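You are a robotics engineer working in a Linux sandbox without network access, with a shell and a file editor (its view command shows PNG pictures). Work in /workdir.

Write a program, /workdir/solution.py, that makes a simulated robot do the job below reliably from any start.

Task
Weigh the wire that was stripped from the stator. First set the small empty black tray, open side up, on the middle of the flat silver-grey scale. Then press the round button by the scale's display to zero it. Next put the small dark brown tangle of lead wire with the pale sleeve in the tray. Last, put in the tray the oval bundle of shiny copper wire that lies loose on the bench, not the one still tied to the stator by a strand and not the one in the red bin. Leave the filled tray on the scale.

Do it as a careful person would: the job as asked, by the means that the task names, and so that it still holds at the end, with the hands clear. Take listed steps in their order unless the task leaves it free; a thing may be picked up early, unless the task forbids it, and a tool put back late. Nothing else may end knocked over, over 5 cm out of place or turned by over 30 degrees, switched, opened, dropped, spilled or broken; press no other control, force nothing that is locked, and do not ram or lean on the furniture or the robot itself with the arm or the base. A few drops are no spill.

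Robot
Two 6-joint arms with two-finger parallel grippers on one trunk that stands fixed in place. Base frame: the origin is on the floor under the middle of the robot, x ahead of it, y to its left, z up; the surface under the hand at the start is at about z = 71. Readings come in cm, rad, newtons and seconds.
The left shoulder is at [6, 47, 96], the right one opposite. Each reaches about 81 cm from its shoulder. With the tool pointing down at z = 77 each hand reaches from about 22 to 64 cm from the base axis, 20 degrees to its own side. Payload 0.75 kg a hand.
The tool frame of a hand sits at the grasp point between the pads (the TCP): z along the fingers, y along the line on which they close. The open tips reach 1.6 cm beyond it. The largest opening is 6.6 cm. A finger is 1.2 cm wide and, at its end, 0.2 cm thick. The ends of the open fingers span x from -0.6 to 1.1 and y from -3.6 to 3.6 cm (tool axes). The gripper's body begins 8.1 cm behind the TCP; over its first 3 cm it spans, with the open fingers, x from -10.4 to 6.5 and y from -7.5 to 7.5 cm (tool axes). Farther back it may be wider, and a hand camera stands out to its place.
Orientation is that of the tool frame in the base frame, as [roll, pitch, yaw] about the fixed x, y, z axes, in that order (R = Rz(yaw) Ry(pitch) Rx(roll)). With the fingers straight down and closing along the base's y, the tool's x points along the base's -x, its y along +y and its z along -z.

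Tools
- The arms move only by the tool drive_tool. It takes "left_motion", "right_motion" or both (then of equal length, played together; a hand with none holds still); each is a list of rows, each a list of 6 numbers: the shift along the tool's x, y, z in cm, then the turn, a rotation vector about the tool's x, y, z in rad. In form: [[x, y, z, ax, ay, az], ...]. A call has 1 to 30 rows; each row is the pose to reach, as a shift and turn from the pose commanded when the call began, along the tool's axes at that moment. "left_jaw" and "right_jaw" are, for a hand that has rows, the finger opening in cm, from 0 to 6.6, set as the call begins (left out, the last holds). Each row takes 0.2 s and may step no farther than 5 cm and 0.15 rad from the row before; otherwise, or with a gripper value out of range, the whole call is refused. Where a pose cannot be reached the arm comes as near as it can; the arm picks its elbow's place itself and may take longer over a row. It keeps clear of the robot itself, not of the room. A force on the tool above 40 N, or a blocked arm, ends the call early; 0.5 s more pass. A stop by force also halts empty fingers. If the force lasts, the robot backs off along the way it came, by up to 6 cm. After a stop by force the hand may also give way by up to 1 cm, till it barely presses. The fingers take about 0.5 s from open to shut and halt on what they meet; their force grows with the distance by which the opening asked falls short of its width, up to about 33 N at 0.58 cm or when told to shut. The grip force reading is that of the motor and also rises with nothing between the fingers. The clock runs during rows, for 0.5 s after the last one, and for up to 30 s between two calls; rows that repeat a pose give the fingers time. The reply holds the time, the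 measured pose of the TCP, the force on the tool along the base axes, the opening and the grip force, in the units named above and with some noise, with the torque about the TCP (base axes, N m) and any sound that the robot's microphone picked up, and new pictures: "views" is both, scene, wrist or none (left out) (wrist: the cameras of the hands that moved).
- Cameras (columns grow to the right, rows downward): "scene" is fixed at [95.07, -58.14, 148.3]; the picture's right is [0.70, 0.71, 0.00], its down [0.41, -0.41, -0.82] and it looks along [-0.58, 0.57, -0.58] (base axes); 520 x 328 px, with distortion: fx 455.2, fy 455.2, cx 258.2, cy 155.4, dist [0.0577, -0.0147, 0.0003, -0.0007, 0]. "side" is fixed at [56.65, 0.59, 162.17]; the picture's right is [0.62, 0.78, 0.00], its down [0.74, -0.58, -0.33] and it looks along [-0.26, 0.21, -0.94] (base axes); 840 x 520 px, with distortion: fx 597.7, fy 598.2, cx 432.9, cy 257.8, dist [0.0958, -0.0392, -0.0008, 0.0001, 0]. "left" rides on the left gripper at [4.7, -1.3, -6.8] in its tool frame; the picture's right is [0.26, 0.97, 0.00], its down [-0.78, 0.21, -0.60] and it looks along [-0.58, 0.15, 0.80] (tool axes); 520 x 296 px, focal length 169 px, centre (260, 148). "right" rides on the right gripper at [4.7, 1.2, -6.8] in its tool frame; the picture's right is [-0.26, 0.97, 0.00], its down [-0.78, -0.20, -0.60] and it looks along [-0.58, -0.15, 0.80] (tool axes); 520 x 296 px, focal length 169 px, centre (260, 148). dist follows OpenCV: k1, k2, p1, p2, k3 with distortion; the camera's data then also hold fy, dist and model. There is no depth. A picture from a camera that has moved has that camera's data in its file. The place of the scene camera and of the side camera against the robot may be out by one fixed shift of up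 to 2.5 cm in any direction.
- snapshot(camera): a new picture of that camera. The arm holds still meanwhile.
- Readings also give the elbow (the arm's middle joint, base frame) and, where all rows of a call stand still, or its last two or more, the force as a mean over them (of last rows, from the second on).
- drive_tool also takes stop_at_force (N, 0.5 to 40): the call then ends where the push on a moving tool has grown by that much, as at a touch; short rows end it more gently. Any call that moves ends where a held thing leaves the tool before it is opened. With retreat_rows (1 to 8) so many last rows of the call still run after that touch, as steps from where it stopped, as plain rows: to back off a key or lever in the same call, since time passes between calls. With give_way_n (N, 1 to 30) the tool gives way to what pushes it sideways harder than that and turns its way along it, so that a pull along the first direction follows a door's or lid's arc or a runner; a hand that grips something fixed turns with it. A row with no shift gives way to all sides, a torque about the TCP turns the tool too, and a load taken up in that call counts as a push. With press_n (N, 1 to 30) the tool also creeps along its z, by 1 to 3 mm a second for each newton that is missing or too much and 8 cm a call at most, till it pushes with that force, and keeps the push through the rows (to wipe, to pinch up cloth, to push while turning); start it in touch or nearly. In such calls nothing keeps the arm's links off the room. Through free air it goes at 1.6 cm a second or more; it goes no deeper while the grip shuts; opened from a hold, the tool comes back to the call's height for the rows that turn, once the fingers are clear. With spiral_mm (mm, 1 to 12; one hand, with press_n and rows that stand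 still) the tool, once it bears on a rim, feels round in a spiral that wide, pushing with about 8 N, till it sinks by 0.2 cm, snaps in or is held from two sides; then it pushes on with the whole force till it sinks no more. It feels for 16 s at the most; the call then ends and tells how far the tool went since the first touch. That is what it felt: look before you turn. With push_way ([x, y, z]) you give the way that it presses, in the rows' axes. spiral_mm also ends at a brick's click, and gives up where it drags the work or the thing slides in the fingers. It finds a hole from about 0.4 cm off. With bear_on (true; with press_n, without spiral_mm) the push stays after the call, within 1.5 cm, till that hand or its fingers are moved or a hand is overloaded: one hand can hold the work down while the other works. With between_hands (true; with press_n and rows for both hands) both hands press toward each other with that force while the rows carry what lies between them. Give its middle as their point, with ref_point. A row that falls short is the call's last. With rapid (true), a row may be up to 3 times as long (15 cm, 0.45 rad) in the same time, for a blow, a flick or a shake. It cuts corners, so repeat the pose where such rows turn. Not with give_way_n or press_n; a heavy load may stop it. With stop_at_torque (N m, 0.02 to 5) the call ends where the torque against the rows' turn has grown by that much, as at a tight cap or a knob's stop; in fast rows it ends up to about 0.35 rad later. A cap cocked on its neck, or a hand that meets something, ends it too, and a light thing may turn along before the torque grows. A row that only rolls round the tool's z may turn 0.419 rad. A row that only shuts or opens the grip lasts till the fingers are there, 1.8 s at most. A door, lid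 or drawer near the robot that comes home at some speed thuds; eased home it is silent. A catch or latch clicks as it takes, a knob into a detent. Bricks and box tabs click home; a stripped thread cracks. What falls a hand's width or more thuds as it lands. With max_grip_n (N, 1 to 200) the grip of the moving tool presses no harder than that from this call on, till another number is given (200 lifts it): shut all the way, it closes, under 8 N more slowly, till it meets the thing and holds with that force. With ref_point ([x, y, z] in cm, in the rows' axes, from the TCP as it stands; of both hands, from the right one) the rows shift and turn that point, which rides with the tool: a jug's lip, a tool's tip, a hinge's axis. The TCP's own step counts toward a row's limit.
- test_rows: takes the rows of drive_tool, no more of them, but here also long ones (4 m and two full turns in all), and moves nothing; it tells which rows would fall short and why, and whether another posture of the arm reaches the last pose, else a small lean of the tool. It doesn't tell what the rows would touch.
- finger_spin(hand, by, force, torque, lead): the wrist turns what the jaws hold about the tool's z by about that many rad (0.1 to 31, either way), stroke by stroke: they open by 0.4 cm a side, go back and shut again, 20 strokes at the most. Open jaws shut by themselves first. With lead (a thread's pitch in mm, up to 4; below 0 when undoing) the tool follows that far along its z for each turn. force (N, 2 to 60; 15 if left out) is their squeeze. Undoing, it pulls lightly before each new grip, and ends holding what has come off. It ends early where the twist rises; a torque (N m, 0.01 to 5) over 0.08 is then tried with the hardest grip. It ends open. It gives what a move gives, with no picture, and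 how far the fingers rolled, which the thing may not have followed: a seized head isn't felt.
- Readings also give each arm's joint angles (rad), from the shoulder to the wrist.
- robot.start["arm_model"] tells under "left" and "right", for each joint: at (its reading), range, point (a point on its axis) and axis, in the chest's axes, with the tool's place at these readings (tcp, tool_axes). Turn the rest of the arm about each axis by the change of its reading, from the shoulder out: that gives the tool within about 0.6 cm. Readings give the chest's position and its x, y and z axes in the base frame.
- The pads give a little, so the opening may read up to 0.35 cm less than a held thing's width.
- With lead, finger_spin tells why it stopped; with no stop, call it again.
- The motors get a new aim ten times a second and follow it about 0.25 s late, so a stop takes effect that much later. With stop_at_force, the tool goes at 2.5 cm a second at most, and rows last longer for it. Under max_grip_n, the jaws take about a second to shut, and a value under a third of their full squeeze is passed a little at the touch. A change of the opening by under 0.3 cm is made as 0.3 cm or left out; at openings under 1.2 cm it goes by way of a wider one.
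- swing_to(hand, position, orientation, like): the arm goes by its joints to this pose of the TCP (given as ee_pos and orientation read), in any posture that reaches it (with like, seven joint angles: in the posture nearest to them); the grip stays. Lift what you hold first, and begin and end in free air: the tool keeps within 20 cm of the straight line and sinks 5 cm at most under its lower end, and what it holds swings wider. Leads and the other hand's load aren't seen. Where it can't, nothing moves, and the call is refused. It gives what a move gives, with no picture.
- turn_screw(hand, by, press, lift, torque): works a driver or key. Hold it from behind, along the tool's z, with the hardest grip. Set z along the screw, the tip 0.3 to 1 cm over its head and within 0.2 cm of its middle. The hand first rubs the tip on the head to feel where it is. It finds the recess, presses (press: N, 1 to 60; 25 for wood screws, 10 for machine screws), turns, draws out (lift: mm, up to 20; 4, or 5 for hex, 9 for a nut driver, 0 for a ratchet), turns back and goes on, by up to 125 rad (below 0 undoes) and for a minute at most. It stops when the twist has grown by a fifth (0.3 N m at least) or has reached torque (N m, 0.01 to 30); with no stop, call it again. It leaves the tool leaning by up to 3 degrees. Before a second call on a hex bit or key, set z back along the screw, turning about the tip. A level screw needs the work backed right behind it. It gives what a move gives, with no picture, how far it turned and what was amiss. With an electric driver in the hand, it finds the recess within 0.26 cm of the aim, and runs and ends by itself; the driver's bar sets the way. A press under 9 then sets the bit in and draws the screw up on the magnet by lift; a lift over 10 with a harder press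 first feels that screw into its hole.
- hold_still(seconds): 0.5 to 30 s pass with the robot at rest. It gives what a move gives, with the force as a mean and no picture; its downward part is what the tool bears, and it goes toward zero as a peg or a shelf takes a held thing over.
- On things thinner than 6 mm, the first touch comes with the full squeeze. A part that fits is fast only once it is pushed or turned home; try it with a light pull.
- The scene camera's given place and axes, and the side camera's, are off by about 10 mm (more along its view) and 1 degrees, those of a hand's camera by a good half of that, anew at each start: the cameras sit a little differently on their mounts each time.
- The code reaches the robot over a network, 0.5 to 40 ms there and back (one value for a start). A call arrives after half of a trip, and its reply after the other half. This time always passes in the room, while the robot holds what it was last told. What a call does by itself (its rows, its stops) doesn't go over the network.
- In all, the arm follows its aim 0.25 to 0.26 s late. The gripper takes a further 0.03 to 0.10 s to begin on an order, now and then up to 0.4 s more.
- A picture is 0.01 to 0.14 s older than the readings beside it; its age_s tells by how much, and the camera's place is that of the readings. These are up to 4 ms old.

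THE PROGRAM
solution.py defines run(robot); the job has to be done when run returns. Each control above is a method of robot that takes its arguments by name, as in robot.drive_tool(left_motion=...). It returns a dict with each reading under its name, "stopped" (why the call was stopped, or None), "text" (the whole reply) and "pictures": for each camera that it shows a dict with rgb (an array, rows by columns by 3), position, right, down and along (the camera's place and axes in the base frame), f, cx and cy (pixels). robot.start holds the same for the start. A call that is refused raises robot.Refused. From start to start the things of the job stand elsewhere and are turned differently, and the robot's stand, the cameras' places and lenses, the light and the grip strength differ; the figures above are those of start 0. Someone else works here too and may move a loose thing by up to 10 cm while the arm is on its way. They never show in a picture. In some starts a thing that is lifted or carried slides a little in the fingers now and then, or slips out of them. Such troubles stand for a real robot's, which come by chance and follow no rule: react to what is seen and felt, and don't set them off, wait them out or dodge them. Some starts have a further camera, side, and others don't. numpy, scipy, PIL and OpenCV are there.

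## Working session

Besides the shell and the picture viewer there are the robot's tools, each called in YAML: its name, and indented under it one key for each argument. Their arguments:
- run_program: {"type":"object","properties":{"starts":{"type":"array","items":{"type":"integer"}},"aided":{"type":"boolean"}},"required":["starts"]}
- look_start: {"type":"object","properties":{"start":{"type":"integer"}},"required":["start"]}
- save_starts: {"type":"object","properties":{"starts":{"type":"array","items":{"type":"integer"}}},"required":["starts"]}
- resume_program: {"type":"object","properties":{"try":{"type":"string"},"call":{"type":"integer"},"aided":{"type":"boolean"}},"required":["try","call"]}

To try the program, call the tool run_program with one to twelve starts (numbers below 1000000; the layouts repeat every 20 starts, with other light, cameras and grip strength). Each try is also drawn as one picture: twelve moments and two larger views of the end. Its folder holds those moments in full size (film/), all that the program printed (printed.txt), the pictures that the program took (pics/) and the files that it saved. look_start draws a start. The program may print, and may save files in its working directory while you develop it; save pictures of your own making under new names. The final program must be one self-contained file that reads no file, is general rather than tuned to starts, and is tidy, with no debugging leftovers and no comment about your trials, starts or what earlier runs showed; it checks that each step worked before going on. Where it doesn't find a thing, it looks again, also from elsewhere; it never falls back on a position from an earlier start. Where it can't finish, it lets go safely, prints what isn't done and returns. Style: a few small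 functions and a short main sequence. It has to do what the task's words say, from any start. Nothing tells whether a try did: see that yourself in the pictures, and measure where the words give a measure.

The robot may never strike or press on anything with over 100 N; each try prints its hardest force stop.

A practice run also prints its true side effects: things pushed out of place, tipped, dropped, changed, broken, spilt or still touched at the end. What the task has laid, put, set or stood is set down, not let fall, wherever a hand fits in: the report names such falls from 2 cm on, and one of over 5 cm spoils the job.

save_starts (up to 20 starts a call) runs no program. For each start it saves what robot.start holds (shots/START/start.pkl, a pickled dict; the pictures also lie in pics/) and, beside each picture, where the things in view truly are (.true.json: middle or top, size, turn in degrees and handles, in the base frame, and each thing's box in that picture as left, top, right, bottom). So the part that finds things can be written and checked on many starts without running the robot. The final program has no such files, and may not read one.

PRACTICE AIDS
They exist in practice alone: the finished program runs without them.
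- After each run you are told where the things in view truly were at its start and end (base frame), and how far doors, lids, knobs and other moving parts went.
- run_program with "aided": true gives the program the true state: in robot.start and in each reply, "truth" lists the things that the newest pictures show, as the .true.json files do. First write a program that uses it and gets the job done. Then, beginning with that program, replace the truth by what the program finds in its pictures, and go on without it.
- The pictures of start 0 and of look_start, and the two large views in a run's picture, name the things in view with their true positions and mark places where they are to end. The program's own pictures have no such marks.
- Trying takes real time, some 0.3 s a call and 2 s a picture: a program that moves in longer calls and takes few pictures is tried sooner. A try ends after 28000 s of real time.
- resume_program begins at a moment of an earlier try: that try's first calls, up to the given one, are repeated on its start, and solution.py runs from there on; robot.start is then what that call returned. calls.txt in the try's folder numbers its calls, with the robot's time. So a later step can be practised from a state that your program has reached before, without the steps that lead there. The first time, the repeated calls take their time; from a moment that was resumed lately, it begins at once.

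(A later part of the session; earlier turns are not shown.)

run_program:
  starts: [1003,1008,1012,1013,1014,1015,1016,1017,1018,1019,1022,1030]

```text
start 1003: the program ran to its end; ended at 160 s after 92 calls; force stops 1, the hardest at 40 N; side effects: none; picture: runs/016_start1003/film.png
truly, at the start (base frame, cm): small tray middle [39.3, -20.4, 72.5], turned -83.0 degrees; scrap scale pan top [47.8, 8.0, 72.8], turned -90.0 degrees; scrap scale tare button middle [37.4, 2.5, 72.9], slid to -0.0 (shut 0.0, open 0.2); lead wire tangle middle [49.9, 38.0, 72.2], turned 148.0 degrees; finished copper bundle middle [48.1, 26.5, 73.3], turned -91.0 degrees; plain winding frame middle [30.0, 28.1, 79.1], turned -53.0 degrees; nearly stripped stator middle [33.3, 30.6, 79.1], turned -53.0 degrees; terminal winding frame middle [36.6, 33.1, 79.2], turned -53.0 degrees; copper wire middle [35.7, 24.3, 77.1]; spring clip middle [61.3, -14.2, 72.6], turned -60.0 degrees; scrap scale middle [46.0, 8.0, 71.9], turned -90.0 degrees; copper wire ball middle [22.1, 18.7, 72.8], turned -62.0 degrees; long bolt middle [31.6, -36.2, 71.4], turned 132.0 degrees; copper lead snip middle [22.1, -31.8, 71.2], turned 0.0 degrees; copper lead snip middle [25.1, -39.9, 71.2], turned -70.0 degrees; broken plastic piece middle [64.4, 23.8, 72.8], turned -80.0 degrees
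truly, at the end (base frame, cm): small tray middle [48.0, 7.8, 74.3], turned -90.0 degrees; scrap scale pan top [47.8, 8.4, 72.8], turned -92.0 degrees; scrap scale tare button middle [37.2, 3.3, 72.9], slid to -0.0 (shut 0.0, open 0.2); lead wire tangle middle [49.9, 38.0, 72.2], turned 148.0 degrees; finished copper bundle middle [48.1, 26.5, 73.3], turned -91.0 degrees; terminal winding frame middle [36.6, 33.1, 79.2], turned -53.0 degrees; nearly stripped stator middle [33.3, 30.6, 79.1], turned -53.0 degrees; plain winding frame middle [30.0, 28.1, 79.1], turned -53.0 degrees; long bolt middle [31.6, -36.2, 71.4], turned 132.0 degrees; copper wire middle [35.7, 24.3, 77.1]; copper lead snip middle [25.1, -39.9, 71.2], turned -70.0 degrees; copper lead snip middle [22.1, -31.8, 71.2], turned 0.0 degrees; pliers handle middle [56.8, -51.2, 72.1], turned to 0.0 degrees (shut 0.0, open 32.0); copper wire ball middle [22.1, 18.7, 72.8], turned -62.0 degrees; combination pliers middle [61.5, -52.2, 72.0], turned -138.0 degrees; copper bin middle [32.0, -75.5, 75.2], turned -90.0 degrees
truly, parts that move: scrap scale tare button slides from 0 (shut) to 2 (open) mm: -0 at the start, -0 to 1.3 on the way, -0 at the end; pliers handle turns from 0 (shut) to 32 (open) degrees: 0 at the start, 0 to 0 on the way, 0 at the end
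Trouble with 'set the tray on the scale': the grip missed the tray
Trouble with 'set the tray on the scale': the tray isn't seen at its place
Trouble with 'zero the scale': the scale's button isn't seen
Trouble with 'zero the scale': the scale's button isn't seen
Trouble with 'zero the scale': the scale's button isn't seen
Trouble with 'zero the scale': the scale's button isn't seen
Trouble with 'zero the scale': the scale's button isn't seen
Not done: zero the scale; put the tangle in the tray; put the bundle in the tray; leave the filled tray on the scale

start 1008: the program ran to its end; ended at 167 s after 79 calls; force stops 1, the hardest at 40 N; side effects: none; picture: runs/016_start1008/film.png
truly, at the start (base frame, cm): small tray middle [37.3, -14.2, 72.5], turned -120.0 degrees; scrap scale pan top [42.8, 8.0, 72.8], turned -90.0 degrees; scrap scale tare button middle [32.4, 2.5, 72.9], slid to -0.0 (shut 0.0, open 0.2); lead wire tangle middle [41.0, 44.3, 72.2], turned 77.0 degrees; finished copper bundle middle [42.7, 27.4, 73.3], turned -76.0 degrees; terminal winding frame middle [31.6, 33.1, 79.2], turned -53.0 degrees; nearly stripped stator middle [28.3, 30.6, 79.1], turned -53.0 degrees; plain winding frame middle [25.0, 28.1, 79.1], turned -53.0 degrees; copper wire middle [30.7, 24.3, 77.1]; scrap scale middle [41.0, 8.0, 71.9], turned -90.0 degrees; copper wire ball middle [17.1, 18.7, 72.8], turned -62.0 degrees; spring clip middle [56.3, -14.2, 72.6], turned -60.0 degrees; broken plastic piece middle [59.4, 23.8, 72.8], turned -80.0 degrees; copper lead snip middle [17.1, -31.8, 71.2], turned 0.0 degrees; long bolt middle [26.6, -36.2, 71.4], turned 132.0 degrees; broken plastic piece middle [66.4, 26.1, 72.7], turned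 110.0 degrees
truly, at the end (base frame, cm): small tray middle [42.3, 7.6, 74.3], turned -88.0 degrees; scrap scale pan top [42.7, 7.7, 72.8], turned -88.0 degrees; scrap scale tare button middle [32.5, 1.8, 72.9], slid to -0.0 (shut 0.0, open 0.2); lead wire tangle middle [40.1, 11.5, 74.4], turned -46.0 degrees; finished copper bundle middle [43.9, 6.1, 75.5], turned 52.0 degrees; terminal winding frame middle [31.6, 33.1, 79.2], turned -53.0 degrees; nearly stripped stator middle [28.3, 30.6, 79.1], turned -53.0 degrees; plain winding frame middle [25.0, 28.1, 79.1], turned -53.0 degrees; copper wire middle [30.7, 24.3, 77.1]; long bolt middle [26.6, -36.2, 71.4], turned 132.0 degrees; copper lead snip middle [20.1, -39.9, 71.2], turned -70.0 degrees; pliers handle middle [51.8, -51.2, 72.1], turned to 0.0 degrees (shut 0.0, open 32.0); combination pliers middle [56.5, -52.2, 72.0], turned -138.0 degrees; copper wire ball middle [17.1, 18.7, 72.8], turned -62.0 degrees; copper bin middle [27.0, -75.5, 75.2], turned -90.0 degrees; finished copper bundle middle [25.0, -76.0, 73.7], turned -105.0 degrees
truly, parts that move: scrap scale tare button slides from 0 (shut) to 2 (open) mm: -0 at the start, -0 to 1 on the way, -0 at the end; pliers handle turns from 0 (shut) to 32 (open) degrees: 0 at the start, 0 to 0 on the way, 0 at the end
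Done.

start 1012: the program ran to its end; ended at 174 s after 82 calls; force stops 0; side effects: none; picture: runs/016_start1012/film.png
truly, at the start (base frame, cm): small tray middle [44.6, -17.7, 72.5], turned -128.0 degrees; scrap scale pan top [47.8, 3.0, 72.8], turned -90.0 degrees; scrap scale tare button middle [37.4, -2.5, 72.9], slid to -0.0 (shut 0.0, open 0.2); lead wire tangle middle [46.0, 31.4, 72.2], turned -80.0 degrees; finished copper bundle middle [49.6, 20.1, 73.3], turned 87.0 degrees; copper wire middle [35.7, 19.3, 77.1]; terminal winding frame middle [36.6, 28.1, 79.2], turned -53.0 degrees; nearly stripped stator middle [33.3, 25.6, 79.1], turned -53.0 degrees; plain winding frame middle [30.0, 23.1, 79.1], turned -53.0 degrees; scrap scale middle [46.0, 3.0, 71.9], turned -90.0 degrees; copper wire ball middle [22.1, 13.7, 72.8], turned -62.0 degrees; spring clip middle [61.3, -19.2, 72.6], turned -60.0 degrees; broken plastic piece middle [64.4, 18.8, 72.8], turned -80.0 degrees; long bolt middle [31.6, -41.2, 71.4], turned 132.0 degrees; copper lead snip middle [22.1, -36.8, 71.2], turned 0.0 degrees; broken plastic piece middle [67.6, 9.6, 72.8], turned 50.0 degrees
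truly, at the end (base frame, cm): small tray middle [48.1, 2.5, 74.3], turned -92.0 degrees; scrap scale pan top [47.8, 3.0, 72.8], turned -90.0 degrees; scrap scale tare button middle [37.4, -2.5, 72.9], slid to -0.0 (shut 0.0, open 0.2); lead wire tangle middle [45.5, -1.5, 74.4], turned -7.0 degrees; finished copper bundle middle [48.1, 4.0, 75.5], turned 133.0 degrees; terminal winding frame middle [36.6, 28.1, 79.2], turned -53.0 degrees; nearly stripped stator middle [33.3, 25.6, 79.1], turned -53.0 degrees; long bolt middle [31.6, -41.2, 71.4], turned 132.0 degrees; plain winding frame middle [30.0, 23.1, 79.1], turned -53.0 degrees; copper lead snip middle [25.1, -44.9, 71.2], turned -70.0 degrees; copper lead snip middle [22.1, -36.8, 71.2], turned 0.0 degrees; copper wire middle [35.7, 19.3, 77.1]; pliers handle middle [56.8, -56.2, 72.1], turned to 0.0 degrees (shut 0.0, open 32.0); combination pliers middle [61.5, -57.2, 72.0], turned -138.0 degrees; copper wire ball middle [22.1, 13.7, 72.8], turned -62.0 degrees
truly, parts that move: scrap scale tare button slides from 0 (shut) to 2 (open) mm: -0 at the start, -0 to 2 on the way, -0 at the end; pliers handle turns from 0 (shut) to 32 (open) degrees: 0 at the start, 0 to 0 on the way, 0 at the end
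Done.

start 1013: the program ran to its end; ended at 152 s after 80 calls; force stops 0; side effects: none; picture: runs/016_start1013/film.png
truly, at the start (base frame, cm): small tray middle [36.8, -16.6, 72.5], turned -87.0 degrees; scrap scale pan top [42.8, 3.0, 72.8], turned -90.0 degrees; scrap scale tare button middle [32.4, -2.5, 72.9], slid to -0.0 (shut 0.0, open 0.2); lead wire tangle middle [41.9, 36.5, 72.2], turned -172.0 degrees; finished copper bundle middle [45.0, 20.8, 73.3], turned -69.0 degrees; terminal winding frame middle [31.6, 28.1, 79.2], turned -53.0 degrees; copper wire middle [30.7, 19.3, 77.1]; nearly stripped stator middle [28.3, 25.6, 79.1], turned -53.0 degrees; plain winding frame middle [25.0, 23.1, 79.1], turned -53.0 degrees; scrap scale middle [41.0, 3.0, 71.9], turned -90.0 degrees; broken plastic piece middle [59.4, 18.8, 72.8], turned -80.0 degrees; copper wire ball middle [17.1, 13.7, 72.8], turned -62.0 degrees; broken plastic piece middle [62.6, 9.6, 72.8], turned 50.0 degrees; broken plastic piece middle [66.4, 21.1, 72.7], turned 110.0 degrees; spring clip middle [56.3, -19.2, 72.6], turned -60.0 degrees; broken plastic piece middle [68.9, 15.0, 72.9], turned -10.0 degrees
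truly, at the end (base frame, cm): small tray middle [42.8, 3.2, 74.3], turned -91.0 degrees; scrap scale pan top [42.8, 3.0, 72.8], turned -90.0 degrees; scrap scale tare button middle [32.4, -2.5, 72.9], slid to -0.0 (shut 0.0, open 0.2); lead wire tangle middle [46.2, 7.0, 74.4], turned 50.0 degrees; finished copper bundle middle [43.7, 1.4, 75.5], turned 4.0 degrees; terminal winding frame middle [31.6, 28.1, 79.2], turned -53.0 degrees; nearly stripped stator middle [28.3, 25.6, 79.1], turned -53.0 degrees; long bolt middle [26.6, -41.2, 71.4], turned 132.0 degrees; plain winding frame middle [25.0, 23.1, 79.1], turned -53.0 degrees; copper lead snip middle [20.1, -44.9, 71.2], turned -70.0 degrees; copper wire middle [30.7, 19.3, 77.1]; pliers handle middle [51.8, -56.2, 72.1], turned to 0.0 degrees (shut 0.0, open 32.0); combination pliers middle [56.5, -57.2, 72.0], turned -138.0 degrees
truly, parts that move: scrap scale tare button slides from 0 (shut) to 2 (open) mm: -0 at the start, -0 to 2 on the way, -0 at the end; pliers handle turns from 0 (shut) to 32 (open) degrees: 0 at the start, 0 to 0 on the way, 0 at the end
Done.

start 1014: the program ran to its end; ended at 157 s after 78 calls; force stops 0; side effects: none; picture: runs/016_start1014/film.png
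truly, at the start (base frame, cm): small tray middle [41.2, -19.2, 72.5], turned 103.0 degrees; scrap scale pan top [42.8, 8.0, 72.8], turned -90.0 degrees; scrap scale tare button middle [32.4, 2.5, 72.9], slid to -0.0 (shut 0.0, open 0.2); lead wire tangle middle [45.2, 43.6, 72.2], turned -170.0 degrees; finished copper bundle middle [43.3, 27.7, 73.3], turned -89.0 degrees; terminal winding frame middle [31.6, 33.1, 79.2], turned -53.0 degrees; nearly stripped stator middle [28.3, 30.6, 79.1], turned -53.0 degrees; copper wire middle [30.7, 24.4, 77.1]; plain winding frame middle [25.0, 28.1, 79.1], turned -53.0 degrees; broken plastic piece middle [59.4, 23.8, 72.8], turned -80.0 degrees; broken plastic piece middle [67.2, 36.6, 72.6], turned -70.0 degrees; broken plastic piece middle [66.4, 26.1, 72.7], turned 110.0 degrees; scrap scale middle [41.0, 8.0, 71.9], turned -90.0 degrees; broken plastic piece middle [62.6, 14.6, 72.8], turned 50.0 degrees; connector housing middle [69.5, 46.0, 73.5], turned -86.0 degrees; copper wire ball middle [17.1, 18.7, 72.8], turned -62.0 degrees
truly, at the end (base frame, cm): small tray middle [43.1, 7.9, 74.3], turned 90.0 degrees; scrap scale pan top [42.8, 8.0, 72.8], turned -90.0 degrees; scrap scale tare button middle [32.4, 2.5, 72.9], slid to -0.0 (shut 0.0, open 0.2); lead wire tangle middle [40.7, 4.2, 74.4], turned -132.0 degrees; finished copper bundle middle [44.4, 9.6, 75.5], turned -46.0 degrees; terminal winding frame middle [31.6, 33.1, 79.2], turned -53.0 degrees; nearly stripped stator middle [28.3, 30.6, 79.1], turned -53.0 degrees; plain winding frame middle [25.0, 28.1, 79.1], turned -53.0 degrees; copper wire middle [30.7, 24.4, 77.1]; long bolt middle [26.6, -36.2, 71.4], turned 132.0 degrees; copper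 lead snip middle [20.1, -39.9, 71.2], turned -70.0 degrees; pliers handle middle [51.9, -51.2, 72.1], turned to 0.0 degrees (shut 0.0, open 32.0); copper lead snip middle [17.1, -31.8, 71.2], turned 0.0 degrees; combination pliers middle [56.5, -52.2, 72.0], turned -138.0 degrees; copper wire ball middle [17.1, 18.7, 72.8], turned -62.0 degrees; copper bin middle [27.0, -75.5, 75.2], turned -90.0 degrees
truly, parts that move: scrap scale tare button slides from 0 (shut) to 2 (open) mm: -0 at the start, -0 to 2 on the way, -0 at the end; pliers handle turns from 0 (shut) to 32 (open) degrees: 0 at the start, 0 to 0 on the way, 0 at the end
Done.

start 1015: the program ran to its end; ended at 158 s after 79 calls; force stops 0; side effects: none; picture: runs/016_start1015/film.png
truly, at the start (base frame, cm): small tray middle [36.7, -16.0, 72.5], turned -101.0 degrees; scrap scale pan top [47.8, 8.0, 72.8], turned -90.0 degrees; scrap scale tare button middle [37.4, 2.5, 72.9], slid to -0.0 (shut 0.0, open 0.2); lead wire tangle middle [50.3, 37.6, 72.2], turned -92.0 degrees; finished copper bundle middle [51.0, 25.0, 73.3], turned 0.0 degrees; copper wire middle [35.7, 24.4, 77.1]; plain winding frame middle [30.0, 28.1, 79.1], turned -53.0 degrees; nearly stripped stator middle [33.3, 30.6, 79.1], turned -53.0 degrees; terminal winding frame middle [36.6, 33.1, 79.2], turned -53.0 degrees; scrap scale middle [46.0, 8.0, 71.9], turned -90.0 degrees; copper wire ball middle [22.1, 18.7, 72.8], turned -62.0 degrees; copper lead snip middle [22.1, -31.8, 71.2], turned 0.0 degrees; long bolt middle [31.6, -36.2, 71.4], turned 132.0 degrees; broken plastic piece middle [64.4, 23.8, 72.8], turned -80.0 degrees; spring clip middle [61.3, -14.2, 72.6], turned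 -60.0 degrees; broken plastic piece middle [67.6, 14.6, 72.8], turned 50.0 degrees
truly, at the end (base frame, cm): small tray middle [48.3, 8.6, 74.3], turned -90.0 degrees; scrap scale pan top [47.8, 8.0, 72.8], turned -90.0 degrees; scrap scale tare button middle [37.4, 2.5, 72.9], slid to -0.0 (shut 0.0, open 0.2); lead wire tangle middle [50.9, 12.0, 74.4], turned 40.0 degrees; finished copper bundle middle [48.1, 6.7, 75.5], turned -45.0 degrees; terminal winding frame middle [36.6, 33.1, 79.2], turned -53.0 degrees; nearly stripped stator middle [33.3, 30.6, 79.1], turned -53.0 degrees; plain winding frame middle [30.0, 28.1, 79.1], turned -53.0 degrees; long bolt middle [31.6, -36.2, 71.4], turned 132.0 degrees; copper wire middle [35.7, 24.4, 77.1]; copper lead snip middle [25.1, -39.9, 71.2], turned -70.0 degrees; copper lead snip middle [22.1, -31.8, 71.2], turned 0.0 degrees; pliers handle middle [56.9, -51.2, 72.1], turned to 0.0 degrees (shut 0.0, open 32.0); copper wire ball middle [22.1, 18.7, 72.8], turned -62.0 degrees; copper bin middle [32.0, -75.5, 75.2], turned -90.0 degrees; combination pliers middle [61.5, -52.2, 72.0], turned -138.0 degrees
truly, parts that move: scrap scale tare button slides from 0 (shut) to 2 (open) mm: -0 at the start, -0 to 2 on the way, -0 at the end; pliers handle turns from 0 (shut) to 32 (open) degrees: 0 at the start, 0 to 0 on the way, 0 at the end
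Done.

start 1016: the program ran to its end; ended at 160 s after 84 calls; force stops 0; side effects: none; picture: runs/016_start1016/film.png
truly, at the start (base frame, cm): small tray middle [31.7, -19.2, 72.5], turned 112.0 degrees; scrap scale pan top [42.8, 3.0, 72.8], turned -90.0 degrees; scrap scale tare button middle [32.4, -2.5, 72.9], slid to -0.0 (shut 0.0, open 0.2); lead wire tangle middle [45.4, 27.5, 72.2], turned 103.0 degrees; finished copper bundle middle [46.0, 20.0, 73.3], turned 0.0 degrees; terminal winding frame middle [31.6, 28.1, 79.2], turned -53.0 degrees; copper wire middle [30.7, 19.3, 77.1]; nearly stripped stator middle [28.3, 25.6, 79.1], turned -53.0 degrees; plain winding frame middle [25.0, 23.1, 79.1], turned -53.0 degrees; scrap scale middle [41.0, 3.0, 71.9], turned -90.0 degrees; broken plastic piece middle [59.4, 18.8, 72.8], turned -80.0 degrees; copper wire ball middle [17.1, 13.7, 72.8], turned -62.0 degrees; broken plastic piece middle [62.6, 9.6, 72.8], turned 50.0 degrees; broken plastic piece middle [66.4, 21.1, 72.7], turned 110.0 degrees; broken plastic piece middle [68.9, 15.0, 72.9], turned -10.0 degrees; broken plastic piece middle [67.2, 31.6, 72.6], turned -70.0 degrees
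truly, at the end (base frame, cm): small tray middle [42.5, 3.1, 74.3], turned 90.0 degrees; scrap scale pan top [42.8, 3.0, 72.8], turned -90.0 degrees; scrap scale tare button middle [32.4, -2.5, 72.9], slid to -0.0 (shut 0.0, open 0.2); lead wire tangle middle [40.3, 7.2, 74.4], turned 82.0 degrees; finished copper bundle middle [41.6, 1.6, 75.5], turned 46.0 degrees; terminal winding frame middle [31.6, 28.1, 79.2], turned -53.0 degrees; nearly stripped stator middle [28.3, 25.6, 79.1], turned -53.0 degrees; plain winding frame middle [25.0, 23.1, 79.1], turned -53.0 degrees; long bolt middle [26.6, -41.2, 71.4], turned 132.0 degrees; copper lead snip middle [20.1, -44.9, 71.2], turned -70.0 degrees; copper wire middle [30.7, 19.3, 77.1]; pliers handle middle [51.8, -56.2, 72.1], turned to 0.0 degrees (shut 0.0, open 32.0); combination pliers middle [56.5, -57.2, 72.0], turned -138.0 degrees
truly, parts that move: scrap scale tare button slides from 0 (shut) to 2 (open) mm: -0 at the start, -0 to 2 on the way, -0 at the end; pliers handle turns from 0 (shut) to 32 (open) degrees: 0 at the start, 0 to 0 on the way, 0 at the end
Done.

start 1017: the program ran to its end; ended at 165 s after 80 calls; force stops 0; side effects: none; picture: runs/016_start1017/film.png
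truly, at the start (base frame, cm): small tray middle [37.9, -23.6, 72.5], turned -110.0 degrees; scrap scale pan top [42.8, 3.0, 72.8], turned -90.0 degrees; scrap scale tare button middle [32.4, -2.5, 72.9], slid to -0.0 (shut 0.0, open 0.2); lead wire tangle middle [43.6, 34.9, 72.2], turned -67.0 degrees; finished copper bundle middle [46.0, 20.0, 73.3], turned 0.0 degrees; terminal winding frame middle [31.6, 28.1, 79.2], turned -53.0 degrees; copper wire middle [30.7, 19.3, 77.1]; nearly stripped stator middle [28.3, 25.6, 79.1], turned -53.0 degrees; plain winding frame middle [25.0, 23.1, 79.1], turned -53.0 degrees; broken plastic piece middle [59.4, 18.8, 72.8], turned -80.0 degrees; scrap scale middle [41.0, 3.0, 71.9], turned -90.0 degrees; spring clip middle [56.3, -19.2, 72.6], turned -60.0 degrees; broken plastic piece middle [62.6, 9.6, 72.8], turned 50.0 degrees; broken plastic piece middle [66.4, 21.1, 72.7], turned 110.0 degrees; copper wire ball middle [17.1, 13.7, 72.8], turned -62.0 degrees; broken plastic piece middle [67.2, 31.6, 72.6], turned -70.0 degrees
truly, at the end (base frame, cm): small tray middle [42.9, 3.0, 74.3], turned -90.0 degrees; scrap scale pan top [42.8, 3.0, 72.8], turned -90.0 degrees; scrap scale tare button middle [32.4, -2.5, 72.9], slid to -0.0 (shut 0.0, open 0.2); lead wire tangle middle [45.8, 6.9, 74.4], turned 91.0 degrees; finished copper bundle middle [42.7, 1.9, 75.5], turned -179.0 degrees; terminal winding frame middle [31.6, 28.1, 79.2], turned -53.0 degrees; nearly stripped stator middle [28.3, 25.6, 79.1], turned -53.0 degrees; long bolt middle [26.6, -41.2, 71.4], turned 132.0 degrees; plain winding frame middle [25.0, 23.1, 79.1], turned -53.0 degrees; copper wire middle [30.7, 19.3, 77.1]; pliers handle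 middle [51.8, -56.2, 72.1], turned to 0.0 degrees (shut 0.0, open 32.0); combination pliers middle [56.5, -57.2, 72.0], turned -138.0 degrees
truly, parts that move: scrap scale tare button slides from 0 (shut) to 2 (open) mm: -0 at the start, -0 to 2 on the way, -0 at the end; pliers handle turns from 0 (shut) to 32 (open) degrees: 0 at the start, 0 to 0 on the way, 0 at the end
Done.

start 1018: the program ran to its end; ended at 157 s after 77 calls; force stops 0; side effects: none; picture: runs/016_start1018/film.png
truly, at the start (base frame, cm): small tray middle [35.2, -23.4, 72.5], turned -104.0 degrees; scrap scale pan top [42.8, 3.0, 72.8], turned -90.0 degrees; scrap scale tare button middle [32.4, -2.5, 72.9], slid to -0.0 (shut 0.0, open 0.2); lead wire tangle middle [45.2, 27.5, 72.2], turned 134.0 degrees; finished copper bundle middle [46.0, 20.0, 73.3], turned 0.0 degrees; copper wire middle [30.7, 19.3, 77.1]; plain winding frame middle [25.0, 23.1, 79.1], turned -53.0 degrees; nearly stripped stator middle [28.3, 25.6, 79.1], turned -53.0 degrees; terminal winding frame middle [31.6, 28.1, 79.2], turned -53.0 degrees; spring clip middle [56.3, -19.2, 72.6], turned -60.0 degrees; scrap scale middle [41.0, 3.0, 71.9], turned -90.0 degrees; copper wire ball middle [17.1, 13.7, 72.8], turned -62.0 degrees; long bolt middle [26.6, -41.2, 71.4], turned 132.0 degrees; broken plastic piece middle [59.4, 18.8, 72.8], turned -80.0 degrees; plywood board middle [62.6, 2.3, 71.6], turned -89.0 degrees; broken plastic piece middle [62.6, 9.6, 72.8], turned 50.0 degrees
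truly, at the end (base frame, cm): small tray middle [43.0, 2.5, 74.3], turned -91.0 degrees; scrap scale pan top [42.8, 3.0, 72.8], turned -90.0 degrees; scrap scale tare button middle [32.4, -2.5, 72.9], slid to -0.0 (shut 0.0, open 0.2); lead wire tangle middle [40.3, 6.9, 74.4], turned -9.0 degrees; finished copper bundle middle [43.2, 2.2, 75.5], turned -136.0 degrees; terminal winding frame middle [31.6, 28.1, 79.2], turned -53.0 degrees; nearly stripped stator middle [28.3, 25.6, 79.1], turned -53.0 degrees; long bolt middle [26.6, -41.2, 71.4], turned 132.0 degrees; plain winding frame middle [25.0, 23.1, 79.1], turned -53.0 degrees; copper lead snip middle [20.1, -44.9, 71.2], turned -70.0 degrees; copper wire middle [30.7, 19.3, 77.1]; pliers handle middle [51.8, -56.2, 72.1], turned to 0.0 degrees (shut 0.0, open 32.0); combination pliers middle [56.5, -57.2, 72.0], turned -138.0 degrees
truly, parts that move: scrap scale tare button slides from 0 (shut) to 2 (open) mm: -0 at the start, -0 to 2 on the way, -0 at the end; pliers handle turns from 0 (shut) to 32 (open) degrees: 0 at the start, 0 to 0 on the way, 0 at the end
Done.

start 1019: the program ran to its end; ended at 155 s after 77 calls; force stops 0; side effects: none; picture: runs/016_start1019/film.png
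truly, at the start (base frame, cm): small tray middle [30.6, -21.8, 72.5], turned -164.0 degrees; scrap scale pan top [42.8, 3.0, 72.8], turned -90.0 degrees; scrap scale tare button middle [32.4, -2.5, 72.9], slid to -0.0 (shut 0.0, open 0.2); lead wire tangle middle [40.8, 41.1, 72.2], turned -88.0 degrees; finished copper bundle middle [45.2, 19.7, 73.3], turned -71.0 degrees; terminal winding frame middle [31.6, 28.1, 79.2], turned -53.0 degrees; nearly stripped stator middle [28.3, 25.6, 79.1], turned -53.0 degrees; plain winding frame middle [25.0, 23.1, 79.1], turned -53.0 degrees; copper wire middle [30.7, 19.3, 77.1]; scrap scale middle [41.0, 3.0, 71.9], turned -90.0 degrees; spring clip middle [56.3, -19.2, 72.6], turned -60.0 degrees; copper wire ball middle [17.1, 13.7, 72.8], turned -62.0 degrees; plywood board middle [62.6, 2.3, 71.6], turned -89.0 degrees; broken plastic piece middle [59.4, 18.8, 72.8], turned -80.0 degrees; broken plastic piece middle [62.6, 9.6, 72.8], turned 50.0 degrees; long bolt middle [26.6, -41.2, 71.4], turned 132.0 degrees
truly, at the end (base frame, cm): small tray middle [43.1, 3.4, 74.3], turned 90.0 degrees; scrap scale pan top [42.8, 3.0, 72.8], turned -90.0 degrees; scrap scale tare button middle [32.4, -2.5, 72.9], slid to -0.0 (shut 0.0, open 0.2); lead wire tangle middle [40.2, 7.3, 74.4], turned 140.0 degrees; finished copper bundle middle [42.3, 1.8, 75.5], turned 47.0 degrees; terminal winding frame middle [31.6, 28.1, 79.2], turned -53.0 degrees; nearly stripped stator middle [28.3, 25.6, 79.1], turned -53.0 degrees; plain winding frame middle [25.0, 23.1, 79.1], turned -53.0 degrees; long bolt middle [26.6, -41.2, 71.4], turned 132.0 degrees; copper lead snip middle [20.1, -44.9, 71.2], turned -70.0 degrees; copper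 wire middle [30.7, 19.3, 77.1]; pliers handle middle [51.8, -56.2, 72.1], turned to 0.0 degrees (shut 0.0, open 32.0); combination pliers middle [56.5, -57.2, 72.0], turned -138.0 degrees
truly, parts that move: scrap scale tare button slides from 0 (shut) to 2 (open) mm: -0 at the start, -0 to 2 on the way, -0 at the end; pliers handle turns from 0 (shut) to 32 (open) degrees: 0 at the start, 0 to 0 on the way, 0 at the end
Done.

start 1022: the program ran to its end; ended at 202 s after 97 calls; force stops 0; side effects: none; picture: runs/016_start1022/film.png
truly, at the start (base frame, cm): small tray middle [37.5, -20.6, 72.5], turned -167.0 degrees; scrap scale pan top [42.8, 3.0, 72.8], turned -90.0 degrees; scrap scale tare button middle [32.4, -2.5, 72.9], slid to -0.0 (shut 0.0, open 0.2); lead wire tangle middle [44.9, 41.4, 72.2], turned 34.0 degrees; finished copper bundle middle [42.6, 22.7, 73.3], turned 100.0 degrees; terminal winding frame middle [31.6, 28.1, 79.2], turned -53.0 degrees; nearly stripped stator middle [28.3, 25.6, 79.1], turned -53.0 degrees; copper wire middle [30.7, 19.4, 77.1]; plain winding frame middle [25.0, 23.1, 79.1], turned -53.0 degrees; scrap scale middle [41.0, 3.0, 71.9], turned -90.0 degrees; spring clip middle [56.3, -19.2, 72.6], turned -60.0 degrees; copper wire ball middle [17.1, 13.7, 72.8], turned -62.0 degrees; broken plastic piece middle [59.4, 18.8, 72.8], turned -80.0 degrees; broken plastic piece middle [62.6, 9.6, 72.8], turned 50.0 degrees; plywood board middle [62.6, 2.3, 71.6], turned -89.0 degrees; copper lead snip middle [17.1, -36.8, 71.2], turned 0.0 degrees
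truly, at the end (base frame, cm): small tray middle [42.5, 3.3, 74.3], turned 0.0 degrees; scrap scale pan top [42.8, 3.0, 72.8], turned -90.0 degrees; scrap scale tare button middle [32.4, -2.5, 72.9], slid to -0.0 (shut 0.0, open 0.2); lead wire tangle middle [46.2, 5.9, 74.4], turned -138.0 degrees; finished copper bundle middle [41.1, 3.6, 75.5], turned -47.0 degrees; terminal winding frame middle [31.6, 28.1, 79.2], turned -53.0 degrees; nearly stripped stator middle [28.3, 25.6, 79.1], turned -53.0 degrees; plain winding frame middle [25.0, 23.1, 79.1], turned -53.0 degrees; long bolt middle [26.6, -41.2, 71.4], turned 132.0 degrees; copper lead snip middle [20.1, -44.9, 71.2], turned -70.0 degrees; copper wire middle [30.7, 19.4, 77.1]; copper lead snip middle [17.1, -36.8, 71.2], turned 0.0 degrees; pliers handle middle [51.9, -56.2, 72.1], turned to 0.0 degrees (shut 0.0, open 32.0); combination pliers middle [56.5, -57.2, 72.0], turned -138.0 degrees
truly, parts that move: scrap scale tare button slides from 0 (shut) to 2 (open) mm: -0 at the start, -0 to 2 on the way, -0 at the end; pliers handle turns from 0 (shut) to 32 (open) degrees: 0 at the start, 0 to 0 on the way, 0 at the end
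Trouble with 'set the tray on the scale': the grip missed the tray
Done.

start 1030: the program ran to its end; ended at 156 s after 82 calls; force stops 0; side effects: none; picture: runs/016_start1030/film.png
truly, at the start (base frame, cm): small tray middle [38.0, -23.5, 72.5], turned -120.0 degrees; scrap scale pan top [42.8, -2.0, 72.8], turned -90.0 degrees; scrap scale tare button middle [32.4, -7.5, 72.9], slid to -0.0 (shut 0.0, open 0.2); lead wire tangle middle [43.7, 35.8, 72.2], turned -141.0 degrees; finished copper bundle middle [44.6, 17.1, 73.3], turned -88.0 degrees; terminal winding frame middle [31.6, 23.1, 79.2], turned -53.0 degrees; nearly stripped stator middle [28.3, 20.6, 79.1], turned -53.0 degrees; plain winding frame middle [25.0, 18.1, 79.1], turned -53.0 degrees; copper wire middle [30.7, 14.3, 77.1]; scrap scale middle [41.0, -2.0, 71.9], turned -90.0 degrees; copper wire ball middle [17.1, 8.7, 72.8], turned -62.0 degrees; broken plastic piece middle [59.4, 13.8, 72.8], turned -80.0 degrees; broken plastic piece middle [66.4, 16.1, 72.7], turned 110.0 degrees; broken plastic piece middle [62.6, 4.6, 72.8], turned 50.0 degrees; broken plastic piece middle [67.2, 26.6, 72.6], turned -70.0 degrees; spring clip middle [56.3, -24.2, 72.6], turned -60.0 degrees
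truly, at the end (base frame, cm): small tray middle [42.4, -2.0, 74.3], turned -91.0 degrees; scrap scale pan top [42.8, -2.0, 72.8], turned -90.0 degrees; scrap scale tare button middle [32.4, -7.5, 72.9], slid to -0.0 (shut 0.0, open 0.2); lead wire tangle middle [46.0, 1.1, 74.4], turned -81.0 degrees; finished copper bundle middle [41.5, -4.5, 75.5], turned 0.0 degrees; long bolt middle [26.6, -46.2, 71.4], turned 132.0 degrees; terminal winding frame middle [31.6, 23.1, 79.2], turned -53.0 degrees; nearly stripped stator middle [28.3, 20.6, 79.1], turned -53.0 degrees; copper lead snip middle [20.1, -49.9, 71.2], turned -70.0 degrees; copper lead snip middle [17.1, -41.8, 71.2], turned 0.0 degrees; plain winding frame middle [25.0, 18.1, 79.1], turned -53.0 degrees; pliers handle middle [51.8, -61.2, 72.1], turned to 0.0 degrees (shut 0.0, open 32.0); copper wire middle [30.7, 14.3, 77.1]; combination pliers middle [56.5, -62.2, 72.0], turned -138.0 degrees; spring clip middle [56.3, -24.2, 72.6], turned -60.0 degrees
truly, parts that move: scrap scale tare button slides from 0 (shut) to 2 (open) mm: -0 at the start, -0 to 2 on the way, -0 at the end; pliers handle turns from 0 (shut) to 32 (open) degrees: 0 at the start, 0 to 0 on the way, 0 at the end
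Done.
```

```bash
cd /workdir; grep -n "" runs/016_start1003/out.txt | sed -n '7,14p;22,90p' | cut -c1-175 | sed 's/persist.//'; grep -n -A12 "tare/view_display/look_from" runs/016_start1008/out.txt | head -16 | cut -c1-175; grep -h "display" runs/016_*/out.txt | grep "^   "
```

```text
7:calibrated right [-0.08 -0.62  0.14] [ 3.06 -1.56  0.2 ]
8:#6 t13 r survey/calibrate/look_at/look_from/travel 4 to [38.    1.66 83.66] err [-0.09  0.33 -0.07] deg [0.1 0.1 0.2] F [-12.8 -20.2   1.7] gap 6.6
9:calibrated right [ 0.07 -0.67  0.17] [ 3.29 -1.32 -0.01]
10:#8 t18 r survey/calibrate/look_at/look_from/park/travel 19 to [ 33.06 -45.33 102.17] err [-0.09 -0.13 -0.17] deg [ 1.3 -0.4 -0.2] F [ 0.3  1.4 -9.2] gap 6.6
11:#9 t22 l survey/calibrate/look_at/look_from/travel 14 to [39.66  6.66 95.8 ] err [-0.03  0.15 -0.96] deg [ 1.   0.1 -0.2] F [-14.8  19.3  -5.1] gap 6.6
12:calibrated left [-0.14 -1.93  1.09] [ 1.65 -4.97 -7.31]
13:#11 t24 l survey/calibrate/look_at/look_from/travel 4 to [39.66  6.66 85.8 ] err [-0.24 -0.06 -0.07] deg [ 0.1  0.3 -0.3] F [ 1.3 -2.9  5.1] gap 6.6
14:calibrated left [ 0.1  -1.57  1.14] [ 0.74 -4.55 -8.28]
22:plan tray right pick [ 41.48 -29.05  73.3 ] z [ 0.68  0.09 -0.73] x [-0.73 -0.1  -0.68] place [48.85 -0.63 75.1 ] z [ 0.68  0.01 -0.73] x [-0.73 -0.01 -0.68]
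23:#18 t36 l put/approach/close_look/look_at/look_from/park/travel 6 to [ 33.09  43.07 103.14] err [ 0.05 -0.01 -0.37] deg [0.1 0.5 0.1] F [-11.1   0.4  -4.1] gap 6.6
24:#19 t39 r put/approach/close_look/look_at/look_from/travel 10 to [ 37.26 -22.24  91.  ] err [ 0.1  -0.14 -0.46] deg [-0.7  0.6 -0.1] F [-10.2 -10.2  -0.3] gap 6.6
25:find tray put/approach/close_look [ 40.   -21.43  71.    98.05]
26:#21 grip 3.6 -> 3.61 0.0
27:#22 t44 r put/carry/travel 10 to [ 37.94 -29.1   76.96] err [0.25 0.2  0.18] deg [ 0.1 -0.1  0.3] F [3.  3.9 5.5] gap 3.61
28:#23 t46 r put/carry/take/touch 8 to [ 41.31 -28.62  73.3 ] err [0.47 0.35 0.74] deg [ 1.1 -1.2 -0.4] F [-7.8 -6.5 17.8] gap 3.59
29:#24 t48 r put/carry/take/touch 2 to [ 41.31 -28.62  74.34] err [0.14 0.03 0.14] deg [ 0.3 -0.4 -0.6] F [  6.3   6.4 -13.7] gap 3.61
30:#25 grip 0.0 -> 0.0 26.0
31:#26 grip 2.0 -> 2.0 0.1
32:#27 t53 r put/carry/let_go/move 6 to [ 41.4  -28.56  81.48] err [-0.03 -0.06  0.12] deg [ 0.2 -0.3 -0.5] F [ 6.4  8.8 -9.5] gap 2.0
33:Trouble with 'set the tray on the scale': the grip missed the tray
34:plan tray right pick [ 41.41 -28.68  73.3 ] z [ 0.68  0.09 -0.73] x [-0.73 -0.09 -0.68] place [48.85 -0.63 75.1 ] z [ 0.68  0.01 -0.73] x [-0.73 -0.01 -0.68]
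35:#28 t58 r put/approach/close_look/look_at/look_from/travel 10 to [ 37.23 -21.84  91.  ] err [-0.17 -0.03 -0.23] deg [-0.3  0.1 -0.1] F [-10.8 -10.5  -3.1] gap 2.0
36:#29 grip 6.6 -> 6.6 0.0
37:find tray put/approach/close_look [ 43.03 -28.16  71.    98.55]
38:plan tray right pick [ 44.41 -35.35  73.3 ] z [ 0.67  0.1  -0.73] x [-0.72 -0.11 -0.68] place [48.85 -0.63 75.1 ] z [ 0.68  0.01 -0.73] x [-0.73 -0.01 -0.68]
39:#31 t65 r put/approach/close_look/look_at/look_from/travel 3 to [ 40.06 -28.61  91.  ] err [-0.02  0.07  0.08] deg [-0.1 -0.  -0.1] F [13.1  8.3 -0.3] gap 6.6
40:find tray put/approach/close_look [ 42.61 -27.61  71.    98.21]
41:#33 grip 3.6 -> 3.59 0.0
42:#34 t70 r put/carry/travel 11 to [ 40.57 -35.29  76.96] err [0.31 0.19 0.01] deg [0.5 0.1 0.4] F [3.5 3.4 6.4] gap 3.59
43:#35 t73 r put/carry/take/touch 8 to [ 43.95 -34.8   73.3 ] err [0.51 0.23 0.8 ] deg [ 0.4 -1.6 -0.1] F [-9.6 -1.7 19. ] gap 3.59
44:#36 t74 r put/carry/take/touch 2 to [ 43.95 -34.8   74.4 ] err [ 0.04 -0.    0.1 ] deg [-0.  -0.4  0. ] F [  7.1   4.2 -13.2] gap 3.59
45:#37 grip 0.0 -> 0.33 33.1
46:#38 t77 r put/carry/move 4 to [ 43.95 -34.8   78.57] err [-0.12 -0.09 -0.16] deg [-0.1 -0.   0. ] F [  8.6   4.9 -14.4] gap 0.33
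47:#39 t81 r put/carry/set_down/travel 13 to [48.85 -0.63 78.57] err [ 0.13 -0.42 -0.79] deg [-1.1 -0.3  0. ] F [-13.2 -22.1   5. ] gap 0.33
48:#40 t82 r put/carry/set_down/move 1 to [48.85 -0.63 78.57] err [-0.13 -0.07 -0.64] deg [-0.5  0.6 -0.1] F [11.3 15.8 -9.9] gap 0.33
49:#41 t83 r put/carry/set_down/move 1 to [48.85 -0.63 78.57] err [-0.   -0.08 -0.06] deg [-0.2 -0.1  0.1] F [ 15.1  25.3 -10.9] gap 0.33
50:#42 t84 r put/carry/set_down/touch 4 to [48.85 -0.63 76.27] err [0.27 0.09 0.74] deg [ 0.4 -0.5  0.1] F [-13.1 -19.3   5.9] gap 0.33
51:#43 grip 2.0 -> 2.05 0.1
52:#44 t89 r put/carry/let_go/move 7 to [49.   -0.54 83.92] err [0.23 0.09 0.41] deg [ 0.6 -0.2 -0.3] F [-1.  -2.1 -8.1] gap 2.05
53:#45 t94 r put/inspect/look_at/look_from/park/travel 19 to [ 33.06 -45.33 102.17] err [-0.12 -0.27  0.2 ] deg [ 1.9 -0.7 -0.1] F [ 1.7  1.9 -8.6] gap 2.05
54:#46 t98 l put/inspect/look_at/look_from/travel 14 to [41.46  6.68 95.8 ] err [ 0.49  0.1  -0.26] deg [ 0.3 -0.   0.2] F [-17.5  18.9  -4.4] gap 6.6
55:find scale put/inspect [ 46.68   6.63  72.8  359.75]
56:find tray put/inspect [51.12  6.74 72.8  91.85]
57:find tangle put/inspect None
58:find bundle put/inspect None
59:Trouble with 'set the tray on the scale': the tray isn't seen at its place
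60:plan tray left pick [51.31 14.06 75.22] z [ 0.  0. -1.] x [-1.   -0.03  0.  ] place [48.79 13.99 75.22] z [ 0.  0. -1.] x [-1.   -0.01  0.  ]
61:#48 t100 l put/approach/close_look/look_at/look_from/travel 4 to [43.27  6.48 91.44] err [ 0.05  0.12 -0.57] deg [ 0.8 -0.   0. ] F [ 17.7 -19.6  -1.2] gap 6.6
62:find tray put/approach/close_look [51.51  6.85 72.8  92.99]
63:#50 grip 3.6 -> 3.61 0.1
64:#51 t104 l put/carry/travel 6 to [51.55 14.17 80.22] err [-0.12 -0.31  0.45] deg [-0.6 -0.2  0.2] F [-20.6  13.    1.9] gap 3.61
65:#52 t105 l put/carry/move 1 to [51.55 14.17 80.22] err [0.11 0.13 0.03] deg [ 0.1 -0.  -0.3] F [-22.9  14.4   2.2] gap 3.61
66:#53 t108 l put/carry/take/touch 9 to [51.55 14.17 75.22] err [ 0.34 -0.15  0.88] deg [-0.7 -0.5 -0.1] F [-16.   11.3  13.8] gap 3.56
67:#54 t109 l put/carry/take/touch 2 to [51.55 14.17 76.4 ] err [ 0.09  0.03 -0.26] deg [-0.3 -0.   0.2] F [ 18.8 -13.1  -5.1] gap 3.61
68:#55 grip 0.0 -> 0.33 33.3
69:#56 t112 l put/carry/move 2 to [51.55 14.17 78.36] err [-0.31  0.32 -1.32] deg [0.7 1.1 0.1] F [  0.3  -0.5 -10. ] gap 0.33
70:#57 t113 l put/carry/move 2 to [51.55 14.17 78.36] err [0.05 0.04 0.14] deg [0.1 0.1 0.1] F [  2.    0.  -10.8] gap 0.33
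71:#58 t114 l put/carry/set_down/travel 1 to [48.79 13.99 78.36] err [-0.01 -0.02 -0.01] deg [-0.  -0.2  0. ] F [ 21.5 -15.2  -9.4] gap 0.33
72:#59 t115 l put/carry/set_down/touch 4 to [48.79 13.99 76.06] err [ 0.22 -0.28  0.87] deg [-0.6 -0.9 -0.1] F [-12.3   8.    3.3] gap 0.33
73:#60 grip 2.0 -> 2.05 0.0
74:#61 t119 l put/carry/let_go/move 7 to [49.26 13.54 84.11] err [ 0.17 -0.06  0.37] deg [-0.2 -0.4 -0. ] F [ 0.7  0.5 -8.2] gap 2.05
75:#62 t122 l put/inspect/look_at/look_from/travel 6 to [41.46  6.68 95.8 ] err [-0.08  0.12 -0.02] deg [ 0.1 -0.5  0.2] F [ 0.4 -0.5 -8.1] gap 2.05
76:#63 grip 6.6 -> 6.6 0.0
77:find scale put/inspect [46.7   6.62 72.8  -0.39]
78:find tray put/inspect [48.68  6.05 72.8  91.62]
79:find tangle put/inspect None
80:find bundle put/inspect None
81:#65 t126 l tare/view_display/view_display/look_from/travel 6 to [38.55  1.05 82.57] err [ 0.08 -0.06  0.49] deg [-0.1 -0.3 -0.4] F [-13.8  18.    3.2] gap 6.6
82:   display False [-0.07  0.18  0.24]
83:#67 grip 0.0 -> 0.0 26.2
84:#68 t130 l tare/move 6 to [38.48  1.24 76.81] err [-0.09 -0.12 -0.12] deg [-0.  -0.1 -0. ] F [-9.5 11.9  3.4] gap 0.0
85:   #69 STOP stopped in row 5 (left hand): the force on the tool passed its limit at 40 N (the readings are from after the stop); the commanded pose is now the measured one 
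86:#70 t132 l tare/move 2 to [38.48  1.24 77.81] err [-0.05  0.28 -0.8 ] deg [0.7 0.4 0.2] F [ 14.8 -18.   -8.3] gap 0.0
87:#71 t134 l tare/view_display/view_display/look_from/travel 2 to [38.55  1.05 82.57] err [0.02 0.19 0.05] deg [ 0.  -0.1  0.1] F [ 0.5  1.4 -8.5] gap 0.0
88:#72 grip 6.6 -> 6.56 0.1
89:#74 t138 l tare/view_display/view_display/inspect/look_at/look_from/travel 6 to [41.46  6.68 95.8 ] err [ 0.03 -0.03  0.01] deg [-0.2  0.1  0. ] F [ 7.7 -9.2 -3.6] 
90:find scale tare/view_display/view_display/inspect [46.64  7.05 72.8  -2.8 ]
   display False [-0.07  0.18  0.24]
   display False [-0.01 -0.03  0.26]
   display True [ 0.03 -0.7   0.23]
   display False [-0.08  0.05  0.33]
   display True [-0.09  0.05  0.24]
   display False [-0.09  0.04  0.12]
   display True [-0.08  0.03  0.15]
   display False [-0.05 -0.16  0.27]
   display True [-0.01 -0.16  0.26]
   display False [-0.17 -0.04  0.3 ]
   display True [-0.17 -0.04  0.32]
   display False [ 0.   -0.05  0.15]
   display True [ 0.01 -0.05  0.19]
   display False [-0.05  0.06  0.25]
   display True [-0.06  0.06  0.23]
   display False [-0.19  0.2   0.32]
   display True [-0.18  0.23  0.35]
   display False [-0.05 -0.03  0.29]
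   display True [-0.03 -0.04  0.24]
   display False [-0.02 -0.04  0.35]
   display True [-0.04 -0.04  0.37]
   display False [-0.07  0.06  0.17]
   display True [-0.06  0.07  0.18]
```

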